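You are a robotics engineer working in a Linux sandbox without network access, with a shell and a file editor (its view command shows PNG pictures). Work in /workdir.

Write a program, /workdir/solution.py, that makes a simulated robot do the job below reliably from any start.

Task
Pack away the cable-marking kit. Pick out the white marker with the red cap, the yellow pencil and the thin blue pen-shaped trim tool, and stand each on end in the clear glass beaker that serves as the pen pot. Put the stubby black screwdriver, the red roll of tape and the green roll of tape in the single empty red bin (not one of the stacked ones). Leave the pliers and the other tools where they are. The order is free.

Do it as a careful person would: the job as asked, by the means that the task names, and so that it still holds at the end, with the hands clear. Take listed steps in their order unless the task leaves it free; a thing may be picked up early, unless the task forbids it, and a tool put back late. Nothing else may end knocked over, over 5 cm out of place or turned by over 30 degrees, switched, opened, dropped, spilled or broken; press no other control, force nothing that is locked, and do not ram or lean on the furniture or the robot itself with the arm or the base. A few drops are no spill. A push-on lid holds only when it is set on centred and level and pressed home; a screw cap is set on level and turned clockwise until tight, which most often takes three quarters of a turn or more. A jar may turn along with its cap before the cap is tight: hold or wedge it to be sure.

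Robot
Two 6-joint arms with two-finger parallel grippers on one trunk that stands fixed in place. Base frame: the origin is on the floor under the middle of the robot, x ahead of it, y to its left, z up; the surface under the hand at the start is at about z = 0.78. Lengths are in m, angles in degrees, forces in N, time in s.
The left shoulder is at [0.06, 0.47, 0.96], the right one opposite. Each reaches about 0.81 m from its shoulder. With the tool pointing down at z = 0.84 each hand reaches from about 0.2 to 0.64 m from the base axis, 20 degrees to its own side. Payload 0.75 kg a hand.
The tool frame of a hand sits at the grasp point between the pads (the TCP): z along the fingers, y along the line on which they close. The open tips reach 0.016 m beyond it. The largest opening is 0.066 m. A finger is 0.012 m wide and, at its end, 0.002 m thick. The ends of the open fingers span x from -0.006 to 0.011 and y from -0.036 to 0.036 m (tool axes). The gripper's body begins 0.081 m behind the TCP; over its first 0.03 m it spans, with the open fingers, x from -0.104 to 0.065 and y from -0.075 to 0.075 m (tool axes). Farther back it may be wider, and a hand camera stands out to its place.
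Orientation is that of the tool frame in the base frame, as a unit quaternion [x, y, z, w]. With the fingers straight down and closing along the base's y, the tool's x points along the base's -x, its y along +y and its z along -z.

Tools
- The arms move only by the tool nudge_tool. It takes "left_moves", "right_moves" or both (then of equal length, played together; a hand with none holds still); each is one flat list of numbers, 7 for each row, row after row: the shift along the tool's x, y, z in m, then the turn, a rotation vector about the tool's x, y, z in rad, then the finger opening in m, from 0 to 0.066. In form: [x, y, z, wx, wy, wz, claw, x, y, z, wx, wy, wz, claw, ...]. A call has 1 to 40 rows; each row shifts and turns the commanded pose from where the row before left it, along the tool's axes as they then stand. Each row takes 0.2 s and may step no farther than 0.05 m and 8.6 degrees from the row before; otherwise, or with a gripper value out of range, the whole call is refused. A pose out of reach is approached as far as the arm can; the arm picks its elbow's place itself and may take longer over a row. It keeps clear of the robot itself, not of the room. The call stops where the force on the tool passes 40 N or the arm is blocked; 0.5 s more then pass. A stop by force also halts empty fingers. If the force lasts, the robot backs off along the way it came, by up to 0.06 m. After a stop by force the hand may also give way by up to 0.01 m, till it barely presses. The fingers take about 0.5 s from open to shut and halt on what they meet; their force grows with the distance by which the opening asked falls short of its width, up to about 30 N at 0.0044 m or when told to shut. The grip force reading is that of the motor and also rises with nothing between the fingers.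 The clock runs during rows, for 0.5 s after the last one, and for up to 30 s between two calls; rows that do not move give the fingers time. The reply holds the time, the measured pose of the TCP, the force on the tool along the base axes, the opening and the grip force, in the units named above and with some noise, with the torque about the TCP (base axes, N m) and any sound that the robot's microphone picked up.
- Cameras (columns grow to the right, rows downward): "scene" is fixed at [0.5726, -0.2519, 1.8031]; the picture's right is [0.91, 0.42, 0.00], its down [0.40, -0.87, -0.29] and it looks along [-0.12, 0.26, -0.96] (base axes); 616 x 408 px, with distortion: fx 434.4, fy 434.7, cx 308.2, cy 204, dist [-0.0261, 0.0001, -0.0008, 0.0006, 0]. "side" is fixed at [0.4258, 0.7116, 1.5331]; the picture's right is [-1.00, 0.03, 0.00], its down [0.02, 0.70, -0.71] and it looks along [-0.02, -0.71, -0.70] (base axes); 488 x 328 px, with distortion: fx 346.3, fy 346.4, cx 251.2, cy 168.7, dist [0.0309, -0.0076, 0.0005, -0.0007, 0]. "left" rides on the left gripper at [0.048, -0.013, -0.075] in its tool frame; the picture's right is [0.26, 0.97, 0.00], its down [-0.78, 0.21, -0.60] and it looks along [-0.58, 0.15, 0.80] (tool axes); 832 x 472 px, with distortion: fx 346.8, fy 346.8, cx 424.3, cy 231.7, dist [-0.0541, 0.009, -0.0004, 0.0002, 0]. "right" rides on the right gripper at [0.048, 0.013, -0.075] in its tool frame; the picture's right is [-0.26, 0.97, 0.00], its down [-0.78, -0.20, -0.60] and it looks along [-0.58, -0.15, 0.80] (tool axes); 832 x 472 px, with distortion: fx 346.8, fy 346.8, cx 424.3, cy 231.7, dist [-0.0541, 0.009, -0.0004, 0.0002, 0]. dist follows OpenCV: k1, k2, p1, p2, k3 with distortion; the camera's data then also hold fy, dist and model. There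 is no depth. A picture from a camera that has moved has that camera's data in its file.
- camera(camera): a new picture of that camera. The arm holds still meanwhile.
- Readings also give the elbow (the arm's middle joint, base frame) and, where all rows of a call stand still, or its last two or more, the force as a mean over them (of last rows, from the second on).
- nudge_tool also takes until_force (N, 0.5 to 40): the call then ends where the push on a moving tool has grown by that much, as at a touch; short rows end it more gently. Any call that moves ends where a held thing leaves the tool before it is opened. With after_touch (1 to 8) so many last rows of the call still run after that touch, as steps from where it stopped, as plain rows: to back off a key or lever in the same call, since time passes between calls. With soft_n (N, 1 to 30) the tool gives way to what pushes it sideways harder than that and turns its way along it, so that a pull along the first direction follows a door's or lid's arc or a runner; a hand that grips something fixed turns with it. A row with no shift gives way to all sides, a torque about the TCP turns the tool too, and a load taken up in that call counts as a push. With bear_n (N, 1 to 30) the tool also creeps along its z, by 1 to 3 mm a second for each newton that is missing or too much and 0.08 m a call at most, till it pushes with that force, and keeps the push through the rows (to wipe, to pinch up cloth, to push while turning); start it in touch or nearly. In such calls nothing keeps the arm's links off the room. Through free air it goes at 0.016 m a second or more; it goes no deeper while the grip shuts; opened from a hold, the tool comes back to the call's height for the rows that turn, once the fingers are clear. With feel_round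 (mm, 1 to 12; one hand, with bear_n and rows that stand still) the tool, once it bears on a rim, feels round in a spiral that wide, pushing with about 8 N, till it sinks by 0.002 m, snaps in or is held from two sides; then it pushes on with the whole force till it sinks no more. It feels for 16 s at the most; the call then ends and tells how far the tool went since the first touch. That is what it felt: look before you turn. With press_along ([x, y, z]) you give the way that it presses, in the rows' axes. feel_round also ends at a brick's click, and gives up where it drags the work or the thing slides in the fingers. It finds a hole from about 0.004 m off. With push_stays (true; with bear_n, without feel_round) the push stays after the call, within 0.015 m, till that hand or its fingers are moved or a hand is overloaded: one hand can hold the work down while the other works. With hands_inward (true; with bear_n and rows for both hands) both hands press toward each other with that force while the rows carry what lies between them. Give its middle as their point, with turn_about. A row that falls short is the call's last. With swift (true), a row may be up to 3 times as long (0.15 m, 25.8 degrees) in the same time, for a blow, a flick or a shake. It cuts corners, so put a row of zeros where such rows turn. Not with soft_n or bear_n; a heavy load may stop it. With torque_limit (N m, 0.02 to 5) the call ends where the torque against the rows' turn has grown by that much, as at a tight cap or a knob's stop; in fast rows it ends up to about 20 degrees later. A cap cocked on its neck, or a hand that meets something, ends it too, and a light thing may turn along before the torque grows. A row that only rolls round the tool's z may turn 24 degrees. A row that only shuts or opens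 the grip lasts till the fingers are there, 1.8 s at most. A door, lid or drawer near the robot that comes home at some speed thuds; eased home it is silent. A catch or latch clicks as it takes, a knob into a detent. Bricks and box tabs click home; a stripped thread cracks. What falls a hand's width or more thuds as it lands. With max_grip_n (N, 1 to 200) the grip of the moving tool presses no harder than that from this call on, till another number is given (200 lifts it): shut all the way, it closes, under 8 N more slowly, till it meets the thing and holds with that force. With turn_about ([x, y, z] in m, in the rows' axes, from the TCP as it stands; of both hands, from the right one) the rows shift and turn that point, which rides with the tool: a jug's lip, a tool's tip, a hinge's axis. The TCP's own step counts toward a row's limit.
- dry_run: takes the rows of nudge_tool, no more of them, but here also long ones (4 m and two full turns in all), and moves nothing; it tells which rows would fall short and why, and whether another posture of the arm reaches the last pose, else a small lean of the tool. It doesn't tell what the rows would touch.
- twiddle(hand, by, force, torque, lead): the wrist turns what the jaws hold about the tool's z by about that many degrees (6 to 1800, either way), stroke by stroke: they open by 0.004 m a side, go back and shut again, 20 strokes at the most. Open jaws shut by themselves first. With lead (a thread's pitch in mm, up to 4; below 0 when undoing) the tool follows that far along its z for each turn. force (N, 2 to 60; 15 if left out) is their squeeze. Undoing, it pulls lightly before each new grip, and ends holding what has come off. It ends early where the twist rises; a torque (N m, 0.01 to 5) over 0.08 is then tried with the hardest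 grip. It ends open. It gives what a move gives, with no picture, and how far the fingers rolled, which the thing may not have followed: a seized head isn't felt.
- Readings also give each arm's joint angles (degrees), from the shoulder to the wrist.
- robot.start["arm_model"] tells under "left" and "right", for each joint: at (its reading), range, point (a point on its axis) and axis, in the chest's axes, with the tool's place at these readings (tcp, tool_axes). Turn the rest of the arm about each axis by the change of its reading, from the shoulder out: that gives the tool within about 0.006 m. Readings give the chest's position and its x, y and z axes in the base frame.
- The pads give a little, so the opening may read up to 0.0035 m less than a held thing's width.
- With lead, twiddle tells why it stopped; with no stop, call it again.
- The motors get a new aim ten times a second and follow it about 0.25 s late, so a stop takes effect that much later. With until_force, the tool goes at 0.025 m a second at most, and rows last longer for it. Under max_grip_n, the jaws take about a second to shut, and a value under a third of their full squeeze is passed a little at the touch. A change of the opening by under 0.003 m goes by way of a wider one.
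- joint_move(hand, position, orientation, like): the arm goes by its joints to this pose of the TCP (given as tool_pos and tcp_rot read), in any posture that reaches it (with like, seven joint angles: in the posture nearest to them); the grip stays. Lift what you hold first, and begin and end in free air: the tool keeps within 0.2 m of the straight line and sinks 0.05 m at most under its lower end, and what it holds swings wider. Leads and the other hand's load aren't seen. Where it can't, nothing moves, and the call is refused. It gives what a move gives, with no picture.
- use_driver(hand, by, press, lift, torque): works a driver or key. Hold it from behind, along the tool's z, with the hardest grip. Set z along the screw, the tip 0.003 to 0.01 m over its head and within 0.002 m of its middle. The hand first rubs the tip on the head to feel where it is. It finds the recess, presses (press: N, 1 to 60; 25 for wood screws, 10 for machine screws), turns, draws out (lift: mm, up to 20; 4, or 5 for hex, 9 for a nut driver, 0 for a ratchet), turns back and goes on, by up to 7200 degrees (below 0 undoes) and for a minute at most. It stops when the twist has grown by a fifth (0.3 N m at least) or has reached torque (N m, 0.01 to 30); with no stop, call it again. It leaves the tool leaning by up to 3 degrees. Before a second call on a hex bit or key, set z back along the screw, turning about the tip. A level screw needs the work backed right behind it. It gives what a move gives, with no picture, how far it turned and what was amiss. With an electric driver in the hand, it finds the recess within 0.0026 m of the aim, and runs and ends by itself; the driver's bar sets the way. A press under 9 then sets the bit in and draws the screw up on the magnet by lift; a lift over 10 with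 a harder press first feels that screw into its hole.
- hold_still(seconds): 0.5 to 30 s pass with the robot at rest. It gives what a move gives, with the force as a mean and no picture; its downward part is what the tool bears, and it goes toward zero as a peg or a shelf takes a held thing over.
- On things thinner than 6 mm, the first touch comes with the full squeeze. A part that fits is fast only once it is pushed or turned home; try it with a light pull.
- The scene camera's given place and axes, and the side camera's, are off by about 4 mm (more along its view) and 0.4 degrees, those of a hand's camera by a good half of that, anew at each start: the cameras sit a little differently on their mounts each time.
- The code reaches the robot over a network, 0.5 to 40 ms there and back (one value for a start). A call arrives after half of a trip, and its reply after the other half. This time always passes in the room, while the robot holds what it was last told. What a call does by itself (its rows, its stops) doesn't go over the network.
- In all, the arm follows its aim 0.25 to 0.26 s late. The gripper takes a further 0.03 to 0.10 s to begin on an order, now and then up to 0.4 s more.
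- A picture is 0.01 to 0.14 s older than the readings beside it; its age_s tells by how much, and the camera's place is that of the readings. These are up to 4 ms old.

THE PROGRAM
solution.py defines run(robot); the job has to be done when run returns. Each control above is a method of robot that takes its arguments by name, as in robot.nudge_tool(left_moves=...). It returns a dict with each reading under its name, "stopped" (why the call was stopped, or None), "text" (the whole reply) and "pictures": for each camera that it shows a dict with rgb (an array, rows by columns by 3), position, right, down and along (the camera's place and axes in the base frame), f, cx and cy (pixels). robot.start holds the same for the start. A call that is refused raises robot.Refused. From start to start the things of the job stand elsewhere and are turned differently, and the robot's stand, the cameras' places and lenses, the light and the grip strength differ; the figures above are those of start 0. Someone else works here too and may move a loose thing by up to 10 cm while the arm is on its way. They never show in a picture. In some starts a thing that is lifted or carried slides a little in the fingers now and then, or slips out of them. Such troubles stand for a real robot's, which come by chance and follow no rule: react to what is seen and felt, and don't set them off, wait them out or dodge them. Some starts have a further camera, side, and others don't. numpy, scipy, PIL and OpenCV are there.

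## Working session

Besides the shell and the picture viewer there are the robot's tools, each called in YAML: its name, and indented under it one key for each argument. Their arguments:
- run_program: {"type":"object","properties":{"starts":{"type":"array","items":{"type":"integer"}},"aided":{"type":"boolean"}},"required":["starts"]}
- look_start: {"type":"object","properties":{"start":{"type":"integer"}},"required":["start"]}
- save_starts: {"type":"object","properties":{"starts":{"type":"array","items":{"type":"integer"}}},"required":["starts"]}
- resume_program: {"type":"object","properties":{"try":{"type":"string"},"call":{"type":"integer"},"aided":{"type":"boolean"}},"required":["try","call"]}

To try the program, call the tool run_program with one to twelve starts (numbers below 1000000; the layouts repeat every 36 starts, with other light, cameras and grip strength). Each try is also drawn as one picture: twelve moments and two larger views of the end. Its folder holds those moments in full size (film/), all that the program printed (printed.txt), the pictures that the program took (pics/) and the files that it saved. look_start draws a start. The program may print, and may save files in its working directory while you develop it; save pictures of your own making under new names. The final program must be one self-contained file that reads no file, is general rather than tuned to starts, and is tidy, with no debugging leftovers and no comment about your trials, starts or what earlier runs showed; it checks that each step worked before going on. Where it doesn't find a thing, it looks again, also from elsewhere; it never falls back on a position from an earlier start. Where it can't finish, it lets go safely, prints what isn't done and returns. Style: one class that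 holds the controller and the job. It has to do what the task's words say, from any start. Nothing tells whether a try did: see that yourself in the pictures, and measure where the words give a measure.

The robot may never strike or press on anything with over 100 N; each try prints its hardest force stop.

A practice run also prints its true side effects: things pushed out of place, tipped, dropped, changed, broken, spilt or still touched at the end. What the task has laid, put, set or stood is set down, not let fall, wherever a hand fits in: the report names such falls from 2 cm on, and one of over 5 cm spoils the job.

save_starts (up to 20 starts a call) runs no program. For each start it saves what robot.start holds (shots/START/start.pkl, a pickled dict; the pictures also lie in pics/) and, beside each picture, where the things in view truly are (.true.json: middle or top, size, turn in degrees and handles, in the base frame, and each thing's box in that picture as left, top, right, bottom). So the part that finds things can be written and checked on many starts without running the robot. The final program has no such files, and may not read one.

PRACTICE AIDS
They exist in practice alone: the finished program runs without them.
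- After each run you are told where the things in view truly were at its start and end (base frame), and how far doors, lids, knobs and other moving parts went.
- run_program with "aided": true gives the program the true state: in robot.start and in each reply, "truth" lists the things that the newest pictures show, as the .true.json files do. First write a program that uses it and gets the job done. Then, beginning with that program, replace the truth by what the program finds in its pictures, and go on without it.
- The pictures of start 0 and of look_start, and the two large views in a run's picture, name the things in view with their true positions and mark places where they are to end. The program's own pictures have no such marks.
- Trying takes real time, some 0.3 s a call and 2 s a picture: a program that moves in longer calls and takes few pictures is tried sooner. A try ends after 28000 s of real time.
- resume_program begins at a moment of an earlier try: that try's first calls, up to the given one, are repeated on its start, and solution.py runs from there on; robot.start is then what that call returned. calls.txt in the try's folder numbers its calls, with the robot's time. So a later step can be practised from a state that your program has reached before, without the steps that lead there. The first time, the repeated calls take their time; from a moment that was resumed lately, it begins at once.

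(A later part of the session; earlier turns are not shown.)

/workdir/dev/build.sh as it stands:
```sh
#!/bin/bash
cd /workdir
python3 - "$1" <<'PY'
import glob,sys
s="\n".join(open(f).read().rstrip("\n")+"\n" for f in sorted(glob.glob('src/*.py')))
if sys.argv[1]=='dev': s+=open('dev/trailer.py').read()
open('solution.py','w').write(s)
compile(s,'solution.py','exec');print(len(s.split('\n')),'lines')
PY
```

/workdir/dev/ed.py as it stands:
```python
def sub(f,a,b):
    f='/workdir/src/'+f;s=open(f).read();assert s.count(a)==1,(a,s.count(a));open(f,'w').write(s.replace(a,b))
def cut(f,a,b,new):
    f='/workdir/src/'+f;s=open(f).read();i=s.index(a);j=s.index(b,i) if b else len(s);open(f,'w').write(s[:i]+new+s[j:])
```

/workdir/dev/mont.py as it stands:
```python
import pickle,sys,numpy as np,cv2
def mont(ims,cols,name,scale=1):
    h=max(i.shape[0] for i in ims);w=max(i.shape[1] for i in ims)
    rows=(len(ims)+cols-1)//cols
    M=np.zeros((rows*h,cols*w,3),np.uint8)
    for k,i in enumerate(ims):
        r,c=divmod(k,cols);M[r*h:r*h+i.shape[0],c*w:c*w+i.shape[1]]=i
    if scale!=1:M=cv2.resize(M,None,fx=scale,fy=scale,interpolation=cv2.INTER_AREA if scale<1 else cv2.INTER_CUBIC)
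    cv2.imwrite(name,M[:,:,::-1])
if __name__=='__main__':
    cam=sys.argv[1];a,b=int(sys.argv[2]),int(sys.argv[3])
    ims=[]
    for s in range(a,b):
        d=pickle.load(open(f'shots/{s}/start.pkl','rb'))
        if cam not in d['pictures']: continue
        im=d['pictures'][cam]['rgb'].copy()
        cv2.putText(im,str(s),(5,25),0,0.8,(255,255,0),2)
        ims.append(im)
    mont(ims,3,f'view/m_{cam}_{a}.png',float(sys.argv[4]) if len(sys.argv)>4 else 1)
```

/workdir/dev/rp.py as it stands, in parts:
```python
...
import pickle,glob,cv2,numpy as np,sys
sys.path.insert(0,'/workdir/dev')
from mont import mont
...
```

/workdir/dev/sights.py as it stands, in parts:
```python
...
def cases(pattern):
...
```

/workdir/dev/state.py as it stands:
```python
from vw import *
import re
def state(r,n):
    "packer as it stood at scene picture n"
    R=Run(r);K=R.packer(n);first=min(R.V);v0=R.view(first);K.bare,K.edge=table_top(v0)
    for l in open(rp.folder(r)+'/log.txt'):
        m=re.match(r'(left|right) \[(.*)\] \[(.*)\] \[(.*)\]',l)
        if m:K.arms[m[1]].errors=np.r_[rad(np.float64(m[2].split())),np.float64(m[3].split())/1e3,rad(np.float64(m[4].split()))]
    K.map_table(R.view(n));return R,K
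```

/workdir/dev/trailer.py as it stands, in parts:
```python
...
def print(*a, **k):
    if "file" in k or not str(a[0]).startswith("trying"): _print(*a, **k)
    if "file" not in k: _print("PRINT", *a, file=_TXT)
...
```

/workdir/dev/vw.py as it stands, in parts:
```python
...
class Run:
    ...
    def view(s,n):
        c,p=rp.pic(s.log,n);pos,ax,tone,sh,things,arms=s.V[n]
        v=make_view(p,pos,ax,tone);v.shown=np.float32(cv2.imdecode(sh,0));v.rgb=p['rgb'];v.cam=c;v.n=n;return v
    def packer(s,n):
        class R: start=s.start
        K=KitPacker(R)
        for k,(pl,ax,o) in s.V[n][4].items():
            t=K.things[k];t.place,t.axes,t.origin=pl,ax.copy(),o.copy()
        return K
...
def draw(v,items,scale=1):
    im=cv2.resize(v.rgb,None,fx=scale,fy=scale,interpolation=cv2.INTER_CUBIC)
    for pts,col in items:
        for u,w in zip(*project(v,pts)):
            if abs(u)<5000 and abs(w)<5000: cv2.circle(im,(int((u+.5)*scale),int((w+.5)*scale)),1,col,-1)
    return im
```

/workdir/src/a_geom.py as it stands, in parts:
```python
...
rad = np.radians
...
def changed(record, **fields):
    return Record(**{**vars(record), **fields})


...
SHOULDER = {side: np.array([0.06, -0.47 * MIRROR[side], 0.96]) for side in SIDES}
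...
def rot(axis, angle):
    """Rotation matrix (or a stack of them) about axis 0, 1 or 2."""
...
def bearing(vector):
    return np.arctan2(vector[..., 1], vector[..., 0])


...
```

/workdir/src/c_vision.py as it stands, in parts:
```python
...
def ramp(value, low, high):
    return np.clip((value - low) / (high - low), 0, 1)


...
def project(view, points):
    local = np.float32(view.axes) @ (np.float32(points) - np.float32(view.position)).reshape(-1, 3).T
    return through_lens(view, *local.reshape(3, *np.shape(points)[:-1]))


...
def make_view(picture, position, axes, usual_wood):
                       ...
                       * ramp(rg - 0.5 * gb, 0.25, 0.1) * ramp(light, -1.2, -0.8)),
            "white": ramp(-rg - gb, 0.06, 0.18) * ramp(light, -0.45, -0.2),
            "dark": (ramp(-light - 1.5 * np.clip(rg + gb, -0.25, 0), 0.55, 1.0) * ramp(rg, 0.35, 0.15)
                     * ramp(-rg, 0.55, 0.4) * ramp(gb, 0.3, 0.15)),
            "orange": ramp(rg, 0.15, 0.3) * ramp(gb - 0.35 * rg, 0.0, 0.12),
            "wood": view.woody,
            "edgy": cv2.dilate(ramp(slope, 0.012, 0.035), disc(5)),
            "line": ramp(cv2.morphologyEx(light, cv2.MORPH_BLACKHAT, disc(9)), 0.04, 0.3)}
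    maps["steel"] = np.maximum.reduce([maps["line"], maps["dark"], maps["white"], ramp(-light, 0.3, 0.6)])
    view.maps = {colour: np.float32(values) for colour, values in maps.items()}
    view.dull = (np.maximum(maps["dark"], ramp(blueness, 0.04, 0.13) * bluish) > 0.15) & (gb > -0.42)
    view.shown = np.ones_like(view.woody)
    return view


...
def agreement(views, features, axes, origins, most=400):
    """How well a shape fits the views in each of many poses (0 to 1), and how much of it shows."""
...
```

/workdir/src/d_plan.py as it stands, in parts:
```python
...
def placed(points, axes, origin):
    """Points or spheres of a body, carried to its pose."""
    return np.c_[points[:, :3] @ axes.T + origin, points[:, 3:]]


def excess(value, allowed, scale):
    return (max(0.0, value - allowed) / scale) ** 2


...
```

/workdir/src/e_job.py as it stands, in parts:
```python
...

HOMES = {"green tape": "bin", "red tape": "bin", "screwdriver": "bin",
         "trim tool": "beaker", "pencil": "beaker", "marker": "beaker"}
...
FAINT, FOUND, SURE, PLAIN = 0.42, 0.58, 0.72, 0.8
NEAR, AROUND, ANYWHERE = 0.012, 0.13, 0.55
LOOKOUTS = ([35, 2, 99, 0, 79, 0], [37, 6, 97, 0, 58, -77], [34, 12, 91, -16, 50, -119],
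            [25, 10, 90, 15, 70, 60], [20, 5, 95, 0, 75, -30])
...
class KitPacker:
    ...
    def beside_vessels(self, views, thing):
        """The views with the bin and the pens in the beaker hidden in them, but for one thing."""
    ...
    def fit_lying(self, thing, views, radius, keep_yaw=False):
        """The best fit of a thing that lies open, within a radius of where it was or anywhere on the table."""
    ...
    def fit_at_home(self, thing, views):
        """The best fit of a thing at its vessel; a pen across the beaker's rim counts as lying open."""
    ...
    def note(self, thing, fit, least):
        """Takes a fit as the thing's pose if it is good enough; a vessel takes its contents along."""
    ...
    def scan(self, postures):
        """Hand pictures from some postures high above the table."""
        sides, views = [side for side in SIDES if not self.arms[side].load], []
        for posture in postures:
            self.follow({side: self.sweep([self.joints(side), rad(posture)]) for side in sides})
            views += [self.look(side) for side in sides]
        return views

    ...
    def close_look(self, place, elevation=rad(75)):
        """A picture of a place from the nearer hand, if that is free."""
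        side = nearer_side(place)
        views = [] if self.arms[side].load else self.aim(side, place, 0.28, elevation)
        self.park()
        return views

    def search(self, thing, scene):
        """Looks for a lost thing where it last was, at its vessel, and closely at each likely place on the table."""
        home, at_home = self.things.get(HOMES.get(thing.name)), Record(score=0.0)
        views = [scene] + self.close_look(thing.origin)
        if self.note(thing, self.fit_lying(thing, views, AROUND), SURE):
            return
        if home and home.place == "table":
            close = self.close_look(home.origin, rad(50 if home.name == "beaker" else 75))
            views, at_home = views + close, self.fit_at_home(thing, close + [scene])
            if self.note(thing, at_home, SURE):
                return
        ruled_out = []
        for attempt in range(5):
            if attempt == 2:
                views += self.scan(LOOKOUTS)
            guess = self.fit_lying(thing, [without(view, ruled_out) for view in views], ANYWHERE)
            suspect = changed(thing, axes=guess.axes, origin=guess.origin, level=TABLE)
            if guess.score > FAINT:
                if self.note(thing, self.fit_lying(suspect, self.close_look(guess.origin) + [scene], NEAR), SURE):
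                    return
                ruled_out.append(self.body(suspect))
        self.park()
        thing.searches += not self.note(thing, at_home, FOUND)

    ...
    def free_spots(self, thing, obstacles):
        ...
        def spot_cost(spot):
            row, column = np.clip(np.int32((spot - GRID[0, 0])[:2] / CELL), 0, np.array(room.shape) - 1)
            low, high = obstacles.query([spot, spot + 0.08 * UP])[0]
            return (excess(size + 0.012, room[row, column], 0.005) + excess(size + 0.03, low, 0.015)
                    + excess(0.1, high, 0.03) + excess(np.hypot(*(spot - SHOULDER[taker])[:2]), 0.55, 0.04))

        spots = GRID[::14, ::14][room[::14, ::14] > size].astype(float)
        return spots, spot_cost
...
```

View /workdir/view/a.png

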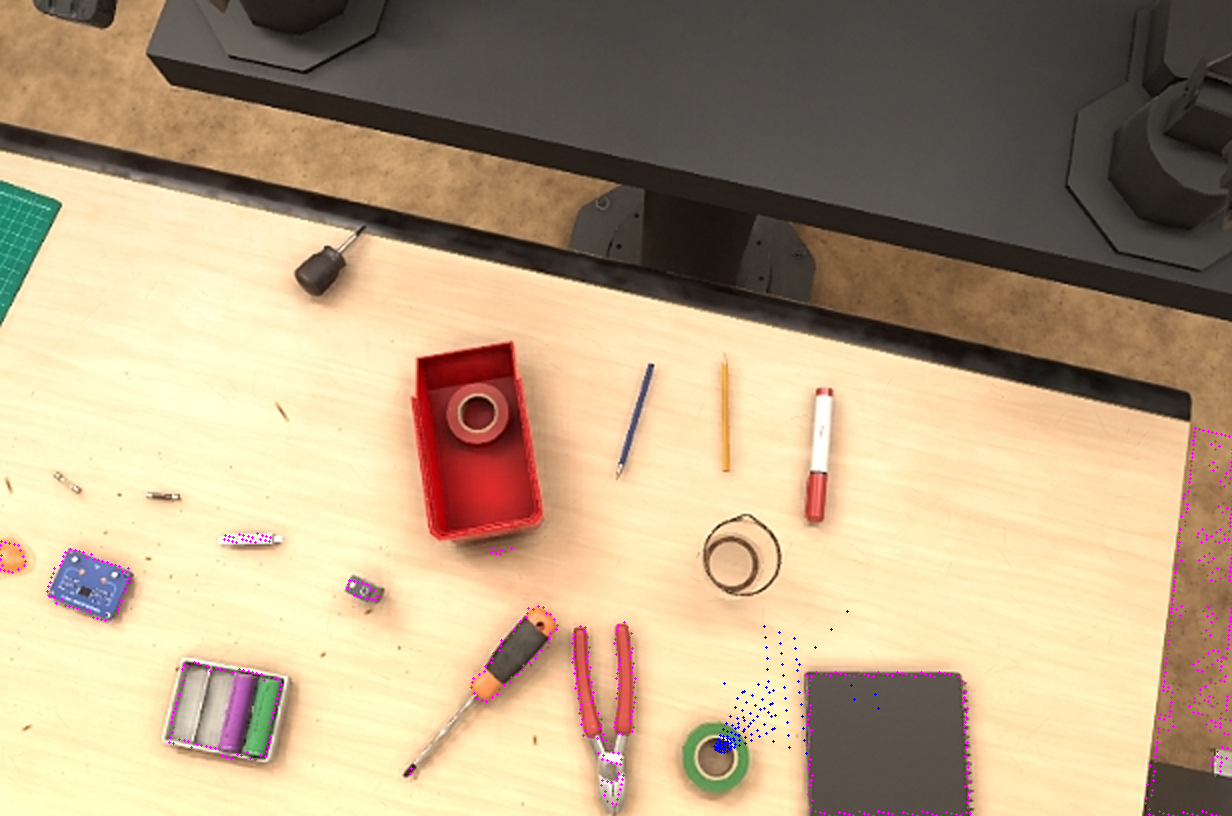

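```bash
cd /workdir; cat > /tmp/ed2.py <<'E'
import sys;sys.path.insert(0,'/workdir/dev')
from ed import *
sub('e_job.py','''                    + excess(0.1, high, 0.03) + excess(np.hypot(*(spot - SHOULDER[taker])[:2]), 0.55, 0.04))
''','''                    + excess(0.1, high, 0.03) + excess(np.hypot(*(spot - SHOULDER[taker])[:2]), 0.55, 0.04)
                    + excess(abs(spot[1]), 0.38, 0.01))
''')
E
python3 /tmp/ed2.py; cat > /tmp/e.py <<'E'
import sys;sys.path.insert(0,'/workdir/dev')
from state import *
from mont import mont
np.set_printoptions(precision=2)
R,K=state('019_start155',110);t=K.things['screwdriver'];ims=[]
t.origin=np.array([.4005,-.1255,.7965]);t.axes=rot(2,rad(-169))
for n in (72,100,121):
    v=K.beside_vessels([R.view(n)],t)[0];P=placed(t.shape.spheres[:,:3],t.axes,t.origin);u,w=[int(a[0]) for a in project(v,P[3:4])]
    print(n,[(p.colour,p.present,round(float(agreement([v],[changed(p,weight=2.)],t.axes[None],t.origin[None])[0][0]),2)) for p in t.shape.features])
    a=draw(v,[(P,(0,255,255))]);b=np.uint8(np.dstack([v.maps['dark'],v.maps['steel'],1-v.shown])*255);c=np.uint8(np.dstack([v.maps['edgy']]*3)*255)
    for im in(a,b,c):ims.append(cv2.resize(cv2.copyMakeBorder(im,100,100,100,100,0)[w:w+200,u:u+200],None,fx=2,fy=2))
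mont(ims,3,'/workdir/view/a.png',1)
E
cd dev; OMP_NUM_THREADS=1 python3 /tmp/e.py
```

```text
72 [('dark', True, 0.71), ('dark', False, 0.74), ('steel', True, 0.52), ('steel', False, 0.76), ('wood', True, 0.87), ('green', False, 0.99), ('orange', False, 0.99)]
100 [('dark', True, 0.89), ('dark', False, 0.74), ('steel', True, 0.79), ('steel', False, 0.24), ('wood', True, 0.93), ('green', False, 0.99), ('orange', False, 1.0)]
121 [('dark', True, 0.91), ('dark', False, 0.74), ('steel', True, 0.86), ('steel', False, 0.25), ('wood', True, 0.91), ('green', False, 1.0), ('orange', False, 1.0)]
```

View /workdir/view/a.png

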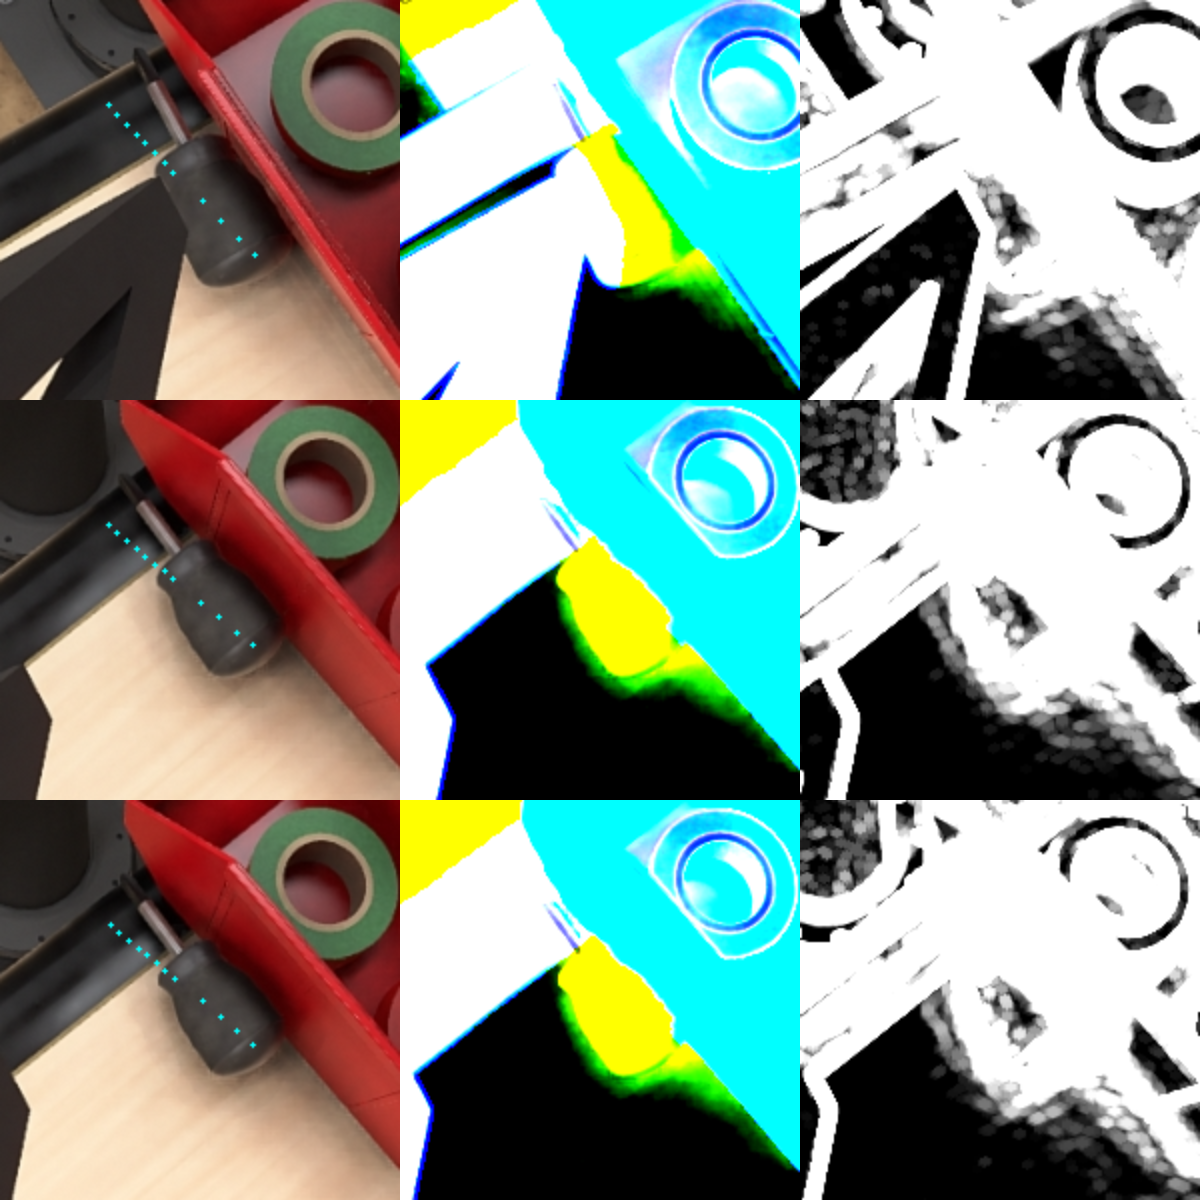

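```bash
cd /workdir; cat > /tmp/ed2.py <<'E'
import sys;sys.path.insert(0,'/workdir/dev')
from ed import *
sub('c_vision.py','''    maps["steel"] = np.maximum.reduce([maps["line"], maps["dark"], maps["white"], ramp(-light, 0.3, 0.6)])
''','''    grey = ramp(-light, 0.3, 0.6) * ramp(rg + gb, 0.1, 0.0)
    maps["steel"] = np.maximum.reduce([maps["line"], maps["dark"], maps["white"], grey])
''')
E
cat > /tmp/e.py <<'E'
import sys;sys.path.insert(0,'/workdir/dev')
from state import *
from sights import cases
R,K=state('019_start155',110);t=K.things['screwdriver'];t.place='unknown'
for n in (72,78,100,112,118,121):
    vs=[R.view(n),R.view(70 if n<105 else 110)];o=''
    for y in(178,5):
        t.origin=np.array([.39,-.125,.7965]);t.axes=rot(2,rad(y))
        f=K.fit_lying(t,vs,NEAR,True);o+=' | %.2f sh %.2f %s %.0f'%(f.score,f.shown,f.origin[:2]*1e3,np.degrees(f.params[2]))
    print(n,o)
for n in(75,81):
    t.origin=np.array([.776,-.42,.7965]);print(n,'%.2f'%K.fit_lying(t,[R.view(n),R.view(70)],AROUND).score)
o='';last=None
for r,n,name,ky,bad,sc in cases('01[89]*'):
    if name=='screwdriver' and r!='019_start155':
        if r!=last:
            R=Run(r);K=R.packer(14 if 14 in R.V else n);t=K.things[name];f=K.fit_lying(t,[R.view(14 if 14 in R.V else 3)],ANYWHERE);o+=' | S%.0f'%(f.score*100)+'!'*(f.axes[:,0]@t.axes[:,0]<.9);last=r
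        K=R.packer(n);t=K.things[name];f=K.fit_lying(t,[R.view(n)],NEAR,ky);o+=' %.0f/%.0f'%(f.score*100,sc*100)
print(o)
E
cd dev; OMP_NUM_THREADS=1 python3 /tmp/e.py; python3 /tmp/ed2.py;  OMP_NUM_THREADS=1 python3 /tmp/e.py
```

```text
72  | 0.69 sh 0.48 [ 395.  -115.4] 182 | 0.72 sh 0.43 [ 383.9 -115.4] 9
78  | 0.33 sh 0.52 [ 378.7 -145.7] 183 | 0.43 sh 0.30 [ 384.  -134.7] 10
100  | 0.78 sh 0.78 [ 395.2 -125.1] 183 | 0.79 sh 0.72 [ 376.5 -124.2] 7
112  | 0.70 sh 0.50 [ 394.3 -126.5] 172 | 0.72 sh 0.42 [ 383.6 -116.4] 9
118  | 0.81 sh 0.83 [ 393.  -126.6] 174 | 0.75 sh 0.75 [ 373.5 -125. ] 9
121  | 0.78 sh 0.80 [ 394.7 -125.4] 182 | 0.79 sh 0.74 [ 376.2 -124.3] 6
75 0.59
81 0.56
72  | 0.71 sh 0.51 [ 395. -126.] 172 | 0.62 sh 0.43 [ 375.3 -120.7] 14
78  | 0.37 sh 0.39 [ 383.8 -139.5] 177 | 0.36 sh 0.34 [ 369.3 -138.9] 9
100  | 0.78 sh 0.78 [ 395.2 -125.1] 183 | 0.70 sh 0.74 [ 377.  -126.7] 16
112  | 0.70 sh 0.50 [ 394.3 -126.5] 172 | 0.66 sh 0.42 [ 376.8 -120.9] 14
118  | 0.81 sh 0.83 [ 393.  -126.6] 174 | 0.71 sh 0.75 [ 373.5 -124.7] 11
121  | 0.78 sh 0.80 [ 394.7 -125.4] 182 | 0.70 sh 0.74 [ 376.7 -125.2] 11
75 0.59
81 0.56Traceback (most recent call last):
  File "/tmp/e.py", line 17, in <module>
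    R=Run(r);K=R.packer(14 if 14 in R.V else n);t=K.things[name];f=K.fit_lying(t,[R.view(14 if 14 in R.V else 3)],ANYWHERE);o+=' | S%.0f'%(f.score*100)+'!'*(f.axes[:,0]@t.axes[:,0]<.9);last=r
                                                                                                                                                        ~~~^^~~~~~~~~~~~~~~~~~~~~~~~~~~~
TypeError: can't multiply sequence by non-int of type 'numpy.bool'
Traceback (most recent call last):
  File "/tmp/e.py", line 17, in <module>
    R=Run(r);K=R.packer(14 if 14 in R.V else n);t=K.things[name];f=K.fit_lying(t,[R.view(14 if 14 in R.V else 3)],ANYWHERE);o+=' | S%.0f'%(f.score*100)+'!'*(f.axes[:,0]@t.axes[:,0]<.9);last=r
                                                                                                                                                        ~~~^^~~~~~~~~~~~~~~~~~~~~~~~~~~~
TypeError: can't multiply sequence by non-int of type 'numpy.bool'
```

```bash
cd /workdir; cat > /tmp/ed2.py <<'E'
import sys;sys.path.insert(0,'/workdir/dev')
from ed import *
cut('e_job.py','    def search(self','            guess = self.fit_lying','''    def search(self, thing, scene):
        """Looks for a lost thing at its vessel and where it last was, then closely at each likely place."""
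        home, at_home, views = self.things.get(HOMES.get(thing.name)), Record(score=0.0), [scene]
        if home and home.place == "table":
            views += self.close_look(home.origin, rad(50 if home.name == "beaker" else 75))
            at_home = self.fit_at_home(thing, views)
            if self.note(thing, at_home, SURE):
                return
        views += self.close_look(thing.origin)
        ruled_out = []
        for attempt in range(5):
            if attempt == 2:
                views += self.scan(LOOKOUTS)
''')
E
python3 /tmp/ed2.py; sed -i "s/'!'\*(f.axes\[:,0\]@t.axes\[:,0\]<.9)/'!'*bool(f.axes[:,0]@t.axes[:,0]<.9)/" /tmp/e.py; cd dev; OMP_NUM_THREADS=1 python3 /tmp/e.py | tail -1; cd ..; dev/build.sh dev; sed -n '/def search/,/def take_stock/p' src/e_job.py; sed -n 20,26p runs/019_start156/calls.txt; sed -n 62,70p runs/019_start155/calls.txt | cut -c1-100
```

```text
 | S84 85/84 90/90 | S86 83/86 85/86 | S89 90/91 87/87 | S74 92/92 86/89 | S87 88/88 79/80 | S85 85/84 83/83 86/85 84/84 | S86 90/91 92/92 | S84 89/89 89/89 | S86 89/89 88/88 | S85 88/88 75/76 | S81 92/92 93/93 | S87 80/81 85/84 | S91 91/91 86/86 | S79 86/86 87/87 | S87 77/80 84/84 | S82 87/87 75/75 | S91 92/92 87/87 | S89 88/88 81/81 | S87 72/73 89/87 | S81 85/85 83/83 | S71! 83/83 85/84 | S80 90/90 88/88 | S84 80/80 80/81
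1852 lines
    def search(self, thing, scene):
        """Looks for a lost thing at its vessel and where it last was, then closely at each likely place."""
        home, at_home, views = self.things.get(HOMES.get(thing.name)), Record(score=0.0), [scene]
        if home and home.place == "table":
            views += self.close_look(home.origin, rad(50 if home.name == "beaker" else 75))
            at_home = self.fit_at_home(thing, views)
            if self.note(thing, at_home, SURE):
                return
        views += self.close_look(thing.origin)
        ruled_out = []
        for attempt in range(5):
            if attempt == 2:
                views += self.scan(LOOKOUTS)
            guess = self.fit_lying(thing, [without(view, ruled_out) for view in views], ANYWHERE)
            suspect = changed(thing, axes=guess.axes, origin=guess.origin, level=TABLE)
            if guess.score > FAINT:
                if self.note(thing, self.fit_lying(suspect, self.close_look(guess.origin) + [scene], NEAR), SURE):
                    return
                ruled_out.append(self.body(suspect))
        self.park()
        thing.searches += not self.note(thing, at_home, FOUND)

    def take_stock(self):
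20 63.0 s nudge_tool
21 63.7 s joint_move
22 64.7 s hold_still
23 65.5 s joint_move
24 72.2 s nudge_tool
25 72.2 s camera
26 82.2 s nudge_tool
62 147.2 s nudge_tool
63 150.5 s nudge_tool
64 151.6 s hold_still
65 152.3 s joint_move
66 153.3 s hold_still
67 156.7 s nudge_tool
68 157.4 s joint_move
69 163.1 s nudge_tool
70 163.1 s camera
```

```bash
cd /workdir; grep -h "table screwdriver" runs/019_start154/log.txt | head -8; cat > /tmp/e.py <<'E'
import sys;sys.path.insert(0,'/workdir/dev')
from state import *
from mont import mont
ims=[]
for r in ('019_start154',):
    R=Run(r);K=R.packer(14);t=K.things['screwdriver'];v=R.view(14);f=K.fit_lying(t,[v],ANYWHERE);print(f.score,f.origin*1e3,np.degrees(f.params[2]),t.origin*1e3,np.degrees(bearing(t.axes[:,0])))
    print([(p.colour,p.present,round(float(agreement([v],[changed(p,weight=2.)],t.axes[None],t.origin[None])[0][0]),2)) for p in t.shape.features])
    u,w=[int(a[0]) for a in project(v,t.origin[None])]
    b=np.uint8(np.dstack([v.maps['dark'],v.maps['steel'],1-v.shown])*255)
    for im in(v.rgb,b):ims.append(cv2.resize(cv2.copyMakeBorder(im,50,50,50,50,0)[w:w+100,u:u+100],None,fx=4,fy=4))
mont(ims,2,'/workdir/view/a.png',1)
E
cd dev; python3 /tmp/e.py
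```

```text
   table screwdriver table 1 0.55 0.70 sh 0.67 [ 312.6 -336.9  796.5] yaw -34  0.6s
   table screwdriver table 5 0.55 0.65 sh 0.62 [ 310.2 -336.4  796.5] yaw -25  4.0s
   table screwdriver table 1 0.55 0.72 sh 0.72 [ 315.6 -338.2  796.5] yaw -36  0.6s
   table screwdriver table 1 0.012 0.84 sh 0.72 [ 315.6 -338.2  796.5] yaw -36  0.1s
   table screwdriver table 1 0.012 0.85 sh 0.71 [ 315.2 -338.4  796.5] yaw -36  0.1s
   table screwdriver table 1 0.012 True 0.83 sh 0.77 [ 313.2 -338.4  796.5] yaw -39  0.2s
   table screwdriver table 1 0.012 True 0.84 sh 0.76 [ 312.5 -338.5  796.5] yaw -39  0.2s
   table screwdriver table 2 0.13 0.41 sh 0.52 [443.5 -75.5 796.5] yaw 79  0.6s
0.7134250941933775 [ 315.6 -338.2  796.5] 324.29718346348113 [500.   0. 780.] 0.0
[('dark', True, 0.08), ('dark', False, 0.99), ('steel', True, 0.61), ('steel', False, 0.67), ('wood', True, 0.97), ('green', False, 1.0), ('orange', False, 1.0)]
```

View /workdir/view/a.png

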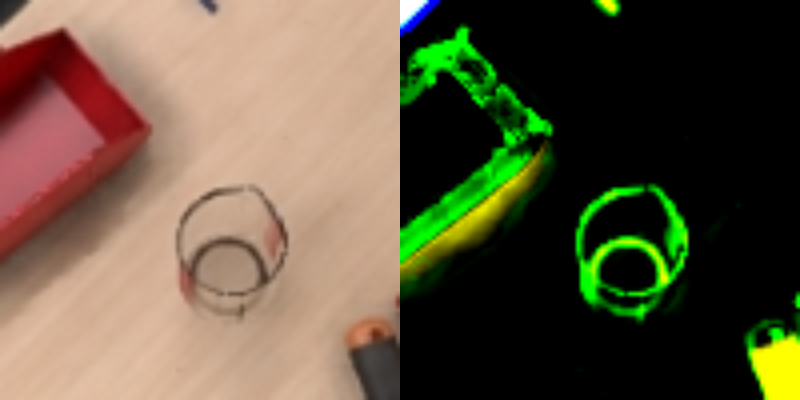

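resume_program:
  try: "019_start156"
  call: 23

```text
start 156: the program ran to its end; ended at 645 s after 205 calls; force stops 0; side effects: none; picture: runs/020_start156/film.png
truly, at the start (base frame, m): marker pen middle [0.424, 0.182, 0.789], turned 7.0 degrees; lab beaker middle [0.549, 0.12, 0.827], turned 4.0 degrees; pencil middle [0.403, 0.082, 0.783], turned -77.0 degrees; trim tool middle [0.43, -0.006, 0.783], turned 87.0 degrees; stubby screwdriver middle [0.337, -0.353, 0.796], turned 156.0 degrees; stacking parts bin middle [0.496, -0.149, 0.82], turned 114.0 degrees; insulating tape middle [0.462, -0.378, 0.789], turned -44.0 degrees; insulating tape middle [0.646, 0.149, 0.789], turned -90.0 degrees
truly, at the end (base frame, m): marker pen middle [0.549, 0.123, 0.852], turned 150.0 degrees; lab beaker middle [0.549, 0.12, 0.827], turned 4.0 degrees; pencil middle [0.557, 0.115, 0.837], turned -117.0 degrees; trim tool middle [0.559, 0.129, 0.84], turned -46.0 degrees; stubby screwdriver middle [0.484, -0.152, 0.819], turned 22.0 degrees; stacking parts bin middle [0.496, -0.149, 0.82], turned 114.0 degrees; insulating tape middle [0.464, -0.164, 0.792], turned 64.0 degrees; insulating tape middle [0.541, -0.129, 0.792], turned 1.0 degrees
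truly, parts that move: spray button slides from 0 (shut) to 6 (open) mm: -0 at the start, -0 to -0 on the way, -0 at the end
```

```bash
cd /workdir; grep -nE "PRINT|STOP|SEARCH" runs/020_start156/log.txt; awk '/^DRAG/{f=1} f' runs/020_start156/log.txt | grep -vE "table (bin|beaker|marker|pencil|trim|red|screw)" | cut -c1-150 | head -34
```

```text
97:PRINT trying again: the trim tool has not gone in as planned
DRAG t=429 n=136 green tape left
   glide 137 l to [668.8 155.9 865.1] off [ 1.  -0.   0.8] 0.5 deg Fz 3.7 w 0.0001 
   grain 138 False 0.82 shift [ 4.6 -0.4  0.3] 0.4s
   table green tape table 2 0.012 0.95 sh 0.87 [718.3 137.2 789.5] yaw 0  0.1s
   glide 140 l to [701.2 144.4 820.1] off [1.6 0.7 1. ] 0.3 deg Fz 3.4 w 0.0001 
   glide 142 l to [701.2 144.4 802.1] off [ 3.  -1.6  5.6] 0.5 deg Fz 7.9 w 0.0001 
   glide 143 l to [635.4 168.4 802.1] off [ 2.4 -1.4  4.7] 0.6 deg Fz -7.0 w 0.0001 
   glide 144 l to [642.  166.  875.1] off [ 1.4 -2.7  0.8] 0.6 deg Fz -8.0 w 0.0001 
TAKE_STOCK t=456 n=144 
   table green tape table 1 0.012 0.97 sh 1.00 [653.  158.7 789.5] yaw 0  0.1s
  plan green tape bin left 3.4+13.4 w15 p-24 c-16 [0.001 0.045 0.554 0.604 0.175 0.021] 4.7s
  plan green tape table left 3.4+0.0 w15 p-24 c-16 [ 0.339 -0.033  0.485  0.   ] 1.5s
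  plan green tape bin right 0.5+0.5 w15 p-8 c8 [ 2.000e-03 -5.100e-02 -5.392e+00  8.400e-02 -3.100e-02  2.000e-03] 17.0s
PICK t=463 n=146 green tape left > table
   glide 147 l to [610.8 185.9 881.6] off [ 1.4 -0.2  0.2] 0.1 deg Fz 0.9 w 0.0659 
   grain 148 False 0.79 shift [3.5 0.1 1.3] 0.3s
   table green tape table 1 0.012 True 0.92 sh 1.00 [651.8 159.  789.5] yaw 0  0.1s
   glide 149 l to [623.4 163.8 826.6] off [ 0.5 -0.   2.5] 0.3 deg Fz 3.0 w 0.0348 
   grain 150 False NONE 0.2s
   table green tape table 1 0.012 True 0.92 sh 0.93 [652.5 157.8 789.5] yaw 0  0.0s
   glide 151 l to [624.2 162.6 804.6] off [-1.1  0.7 -1.6] 0.7 deg Fz 5.4 w 0.0353 
   grip 152 l 0.0 -> 0.0144 33.3 F [-3.6, 3.2, 3.8]
   way [ 0.  0. 77.] edge gap 344.6
   glide 153 l to [624.2 162.6 881.6] off [ 1.9  0.8 -0.8] 0.6 deg Fz -9.0 w 0.0143 HOLD 
PUT t=502 n=153 left table
LAY_ASIDE t=502 n=153 left
  release table 0.0 [ 0.338 -0.033  0.485  0.   ] 0.5s
   glide 154 l to [314.9 -41.1 864.7] off [0.9 0.9 1.7] 0.5 deg Fz -4.1 w 0.0142 HOLD 
   glide 155 l to [314.9 -41.1 860.5] off [0.4 1.2 1.2] 0.5 deg Fz 5.3 w 0.0141 HOLD 
   glide 156 l to [314.9 -41.1 817.9] off [-0.6 -0.1  2.9] 0.2 deg Fz 5.5 w 0.0141 HOLD 
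   glide 157 l to [314.9 -41.1 804.7] off [-0.9 -0.3  3.3] 0.3 deg Fz 7.4 w 0.0142 HOLD 
   grip 158 l 0.035 -> 0.035 0.1 F [2.7, -2.7, -0.1]
   glide 159 l to [314.9 -41.1 864.7] off [0.2 0.2 0.7] 0.3 deg Fz -9.8 w 0.035 
TAKE_STOCK t=515 n=159 
```

resume_program:
  try: "019_start155"
  call: 68

```text
start 155: the program ran to its end; ended at 555 s after 150 calls; force stops 0; side effects: none; picture: runs/021_start155/film.png
truly, at the start (base frame, m): marker pen middle [0.52, 0.296, 0.789], turned 75.0 degrees; lab beaker middle [0.614, 0.047, 0.827], turned 165.0 degrees; pencil middle [0.414, 0.287, 0.783], turned 98.0 degrees; trim tool middle [0.501, 0.072, 0.783], turned -129.0 degrees; stubby screwdriver middle [0.495, -0.244, 0.796], turned -171.0 degrees; stacking parts bin middle [0.399, -0.052, 0.82], turned 91.0 degrees; insulating tape middle [0.565, -0.373, 0.789], turned -1.0 degrees; insulating tape middle [0.663, 0.196, 0.789], turned 64.0 degrees
truly, at the end (base frame, m): marker pen middle [0.599, 0.044, 0.851], turned -40.0 degrees; lab beaker middle [0.614, 0.047, 0.827], turned 165.0 degrees; pencil middle [0.626, 0.033, 0.842], turned -90.0 degrees; trim tool middle [0.625, 0.048, 0.839], turned -107.0 degrees; stubby screwdriver middle [0.415, -0.051, 0.816], turned 176.0 degrees; stacking parts bin middle [0.399, -0.052, 0.82], turned 91.0 degrees; insulating tape middle [0.454, -0.048, 0.792], turned 92.0 degrees; insulating tape middle [0.371, -0.053, 0.792], turned 63.0 degrees
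truly, parts that move: spray button slides from 0 (shut) to 6 (open) mm: -0 at the start, -0 to -0 on the way, -0 at the end
```

```bash
cd /workdir; sed -n 82,97p runs/020_start156/log.txt | cut -c1-130; grep -E "PRINT|STOP|SEARCH|PICK|screwdriver" runs/021_start155/log.txt | cut -c1-130 | head -30
```

```text
   way [ 0.  0. 77.] edge gap 72.6
   glide 43 l to [365.   -6.6 873.8] off [ 0.6 -0.5  0.2] 0.3 deg Fz -7.4 w 0.0057 HOLD 
PUT t=178 n=43 left beaker
  release beaker 0.6 [ 0.483  0.275 -0.008 -0.008  0.005] 1.6s
   glide 44 l to [ 550.7  122.9 1011.4] off [-0.8  2.1 -3.5] 0.5 deg Fz -1.2 w 0.0057 HOLD 
   glide 45 r to [ 476.5 -115.7 1048.2] off [-0.9 -1.1  0.6] 0.1 deg Fz -6.3 w 0.0659 
   grain 46 False 0.82 shift [1.3 2.6 1.3] 0.5s
   held blue 0.88 sh 0.61 [-2.7  2.   1.5] swing -1.5
   table beaker table 2 0.012 0.80 sh 1.00 [536.  114.7 780. ] yaw 0  0.0s
  release beaker 0.5 [ 0.481  0.275 -0.011 -0.012  0.004] 1.3s
   glide 48 l to [ 547.9  123.5 1005.2] off [ 0.6 -1.8  1.9] 0.3 deg Fz -0.8 w 0.0057 HOLD 
   glide 49 l to [546.  115.9 955.7] off [-0.7  0.2  0.1] 0.3 deg Fz 4.5 w 0.0057 HOLD 
   grain 50 False 0.79 shift [1.  1.3 0.3] 0.4s
   table beaker table 2 0.012 0.78 sh 0.73 [536.  114.7 780. ] yaw 0  0.1s
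   held blue 0.41 sh 0.37 [1.8 4.5 3.5] swing -5.0
PRINT trying again: the trim tool has not gone in as planned
   table screwdriver table 1 0.55 0.58 sh 0.53 [ 381.  -150.5  796.5] yaw 20  1.1s
   table screwdriver table 5 0.55 0.76 sh 1.00 [ 401.5 -148.5  796.5] yaw -176  8.3s
   table screwdriver table 1 0.012 0.71 sh 0.58 [ 396.2 -148.   796.5] yaw -177  0.2s
   table screwdriver table 1 0.13 0.61 sh 0.66 [ 402.  -150.8  796.5] yaw 178  0.3s
SEARCH t=204 n=14 red tape
SEARCH t=218 n=17 green tape
  plan screwdriver bin right 1.9+1.2 w6 p-24 c-7 [ 1.000e-03 -5.300e-02  3.231e+00 -1.160e-01  2.190e-01  2.000e-03] 6.0s
PICK t=231 n=20 screwdriver right > bin
   table screwdriver table 1 0.012 True 0.74 sh 1.00 [ 397.2 -150.5  796.5] yaw -177  0.2s
   table screwdriver table 1 0.012 True 0.79 sh 0.51 [ 401.7 -151.5  796.5] yaw -176  0.2s
CONFIRM t=267 n=37 screwdriver
   table screwdriver table 2 0.13 0.46 sh 1.00 [478.8  89.6 796.5] yaw -41  0.5s
   home screwdriver bin 2 0.92 sh 1.00 [444.7 -63.2 817.4] yaw 174  1.0s
   table screwdriver table 1 0.55 0.60 sh 1.00 [ 776.7 -419.5  796.5] yaw -123  1.0s
PICK t=276 n=42 trim tool left > beaker
PRINT trying again: the trim tool is not where it was
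   table screwdriver table 1 0.55 0.60 sh 1.00 [ 776.8 -419.5  796.5] yaw -123  1.0s
PICK t=302 n=53 trim tool left > beaker
   STOP 62 stopped in row 7 (left hand): the held thing left the tool; the commanded pose is now the measured one
PRINT trying again: stopped in row 7 (left hand): the held thing left the tool; the commanded pose is now the measured one
   table screwdriver table 1 0.55 0.60 sh 1.00 [ 776.8 -419.5  796.5] yaw -123  1.1s
PICK t=333 n=69 trim tool left > beaker
   table screwdriver table 1 0.55 0.60 sh 1.00 [ 776.8 -419.5  796.5] yaw -123  1.0s
PICK t=401 n=96 pencil left > beaker
   table screwdriver table 1 0.55 0.60 sh 1.00 [ 776.8 -419.5  796.5] yaw -123  0.9s
PICK t=484 n=125 marker left > beaker
   table screwdriver table 1 0.55 0.60 sh 1.00 [ 776.8 -419.5  796.5] yaw -123  0.8s
```

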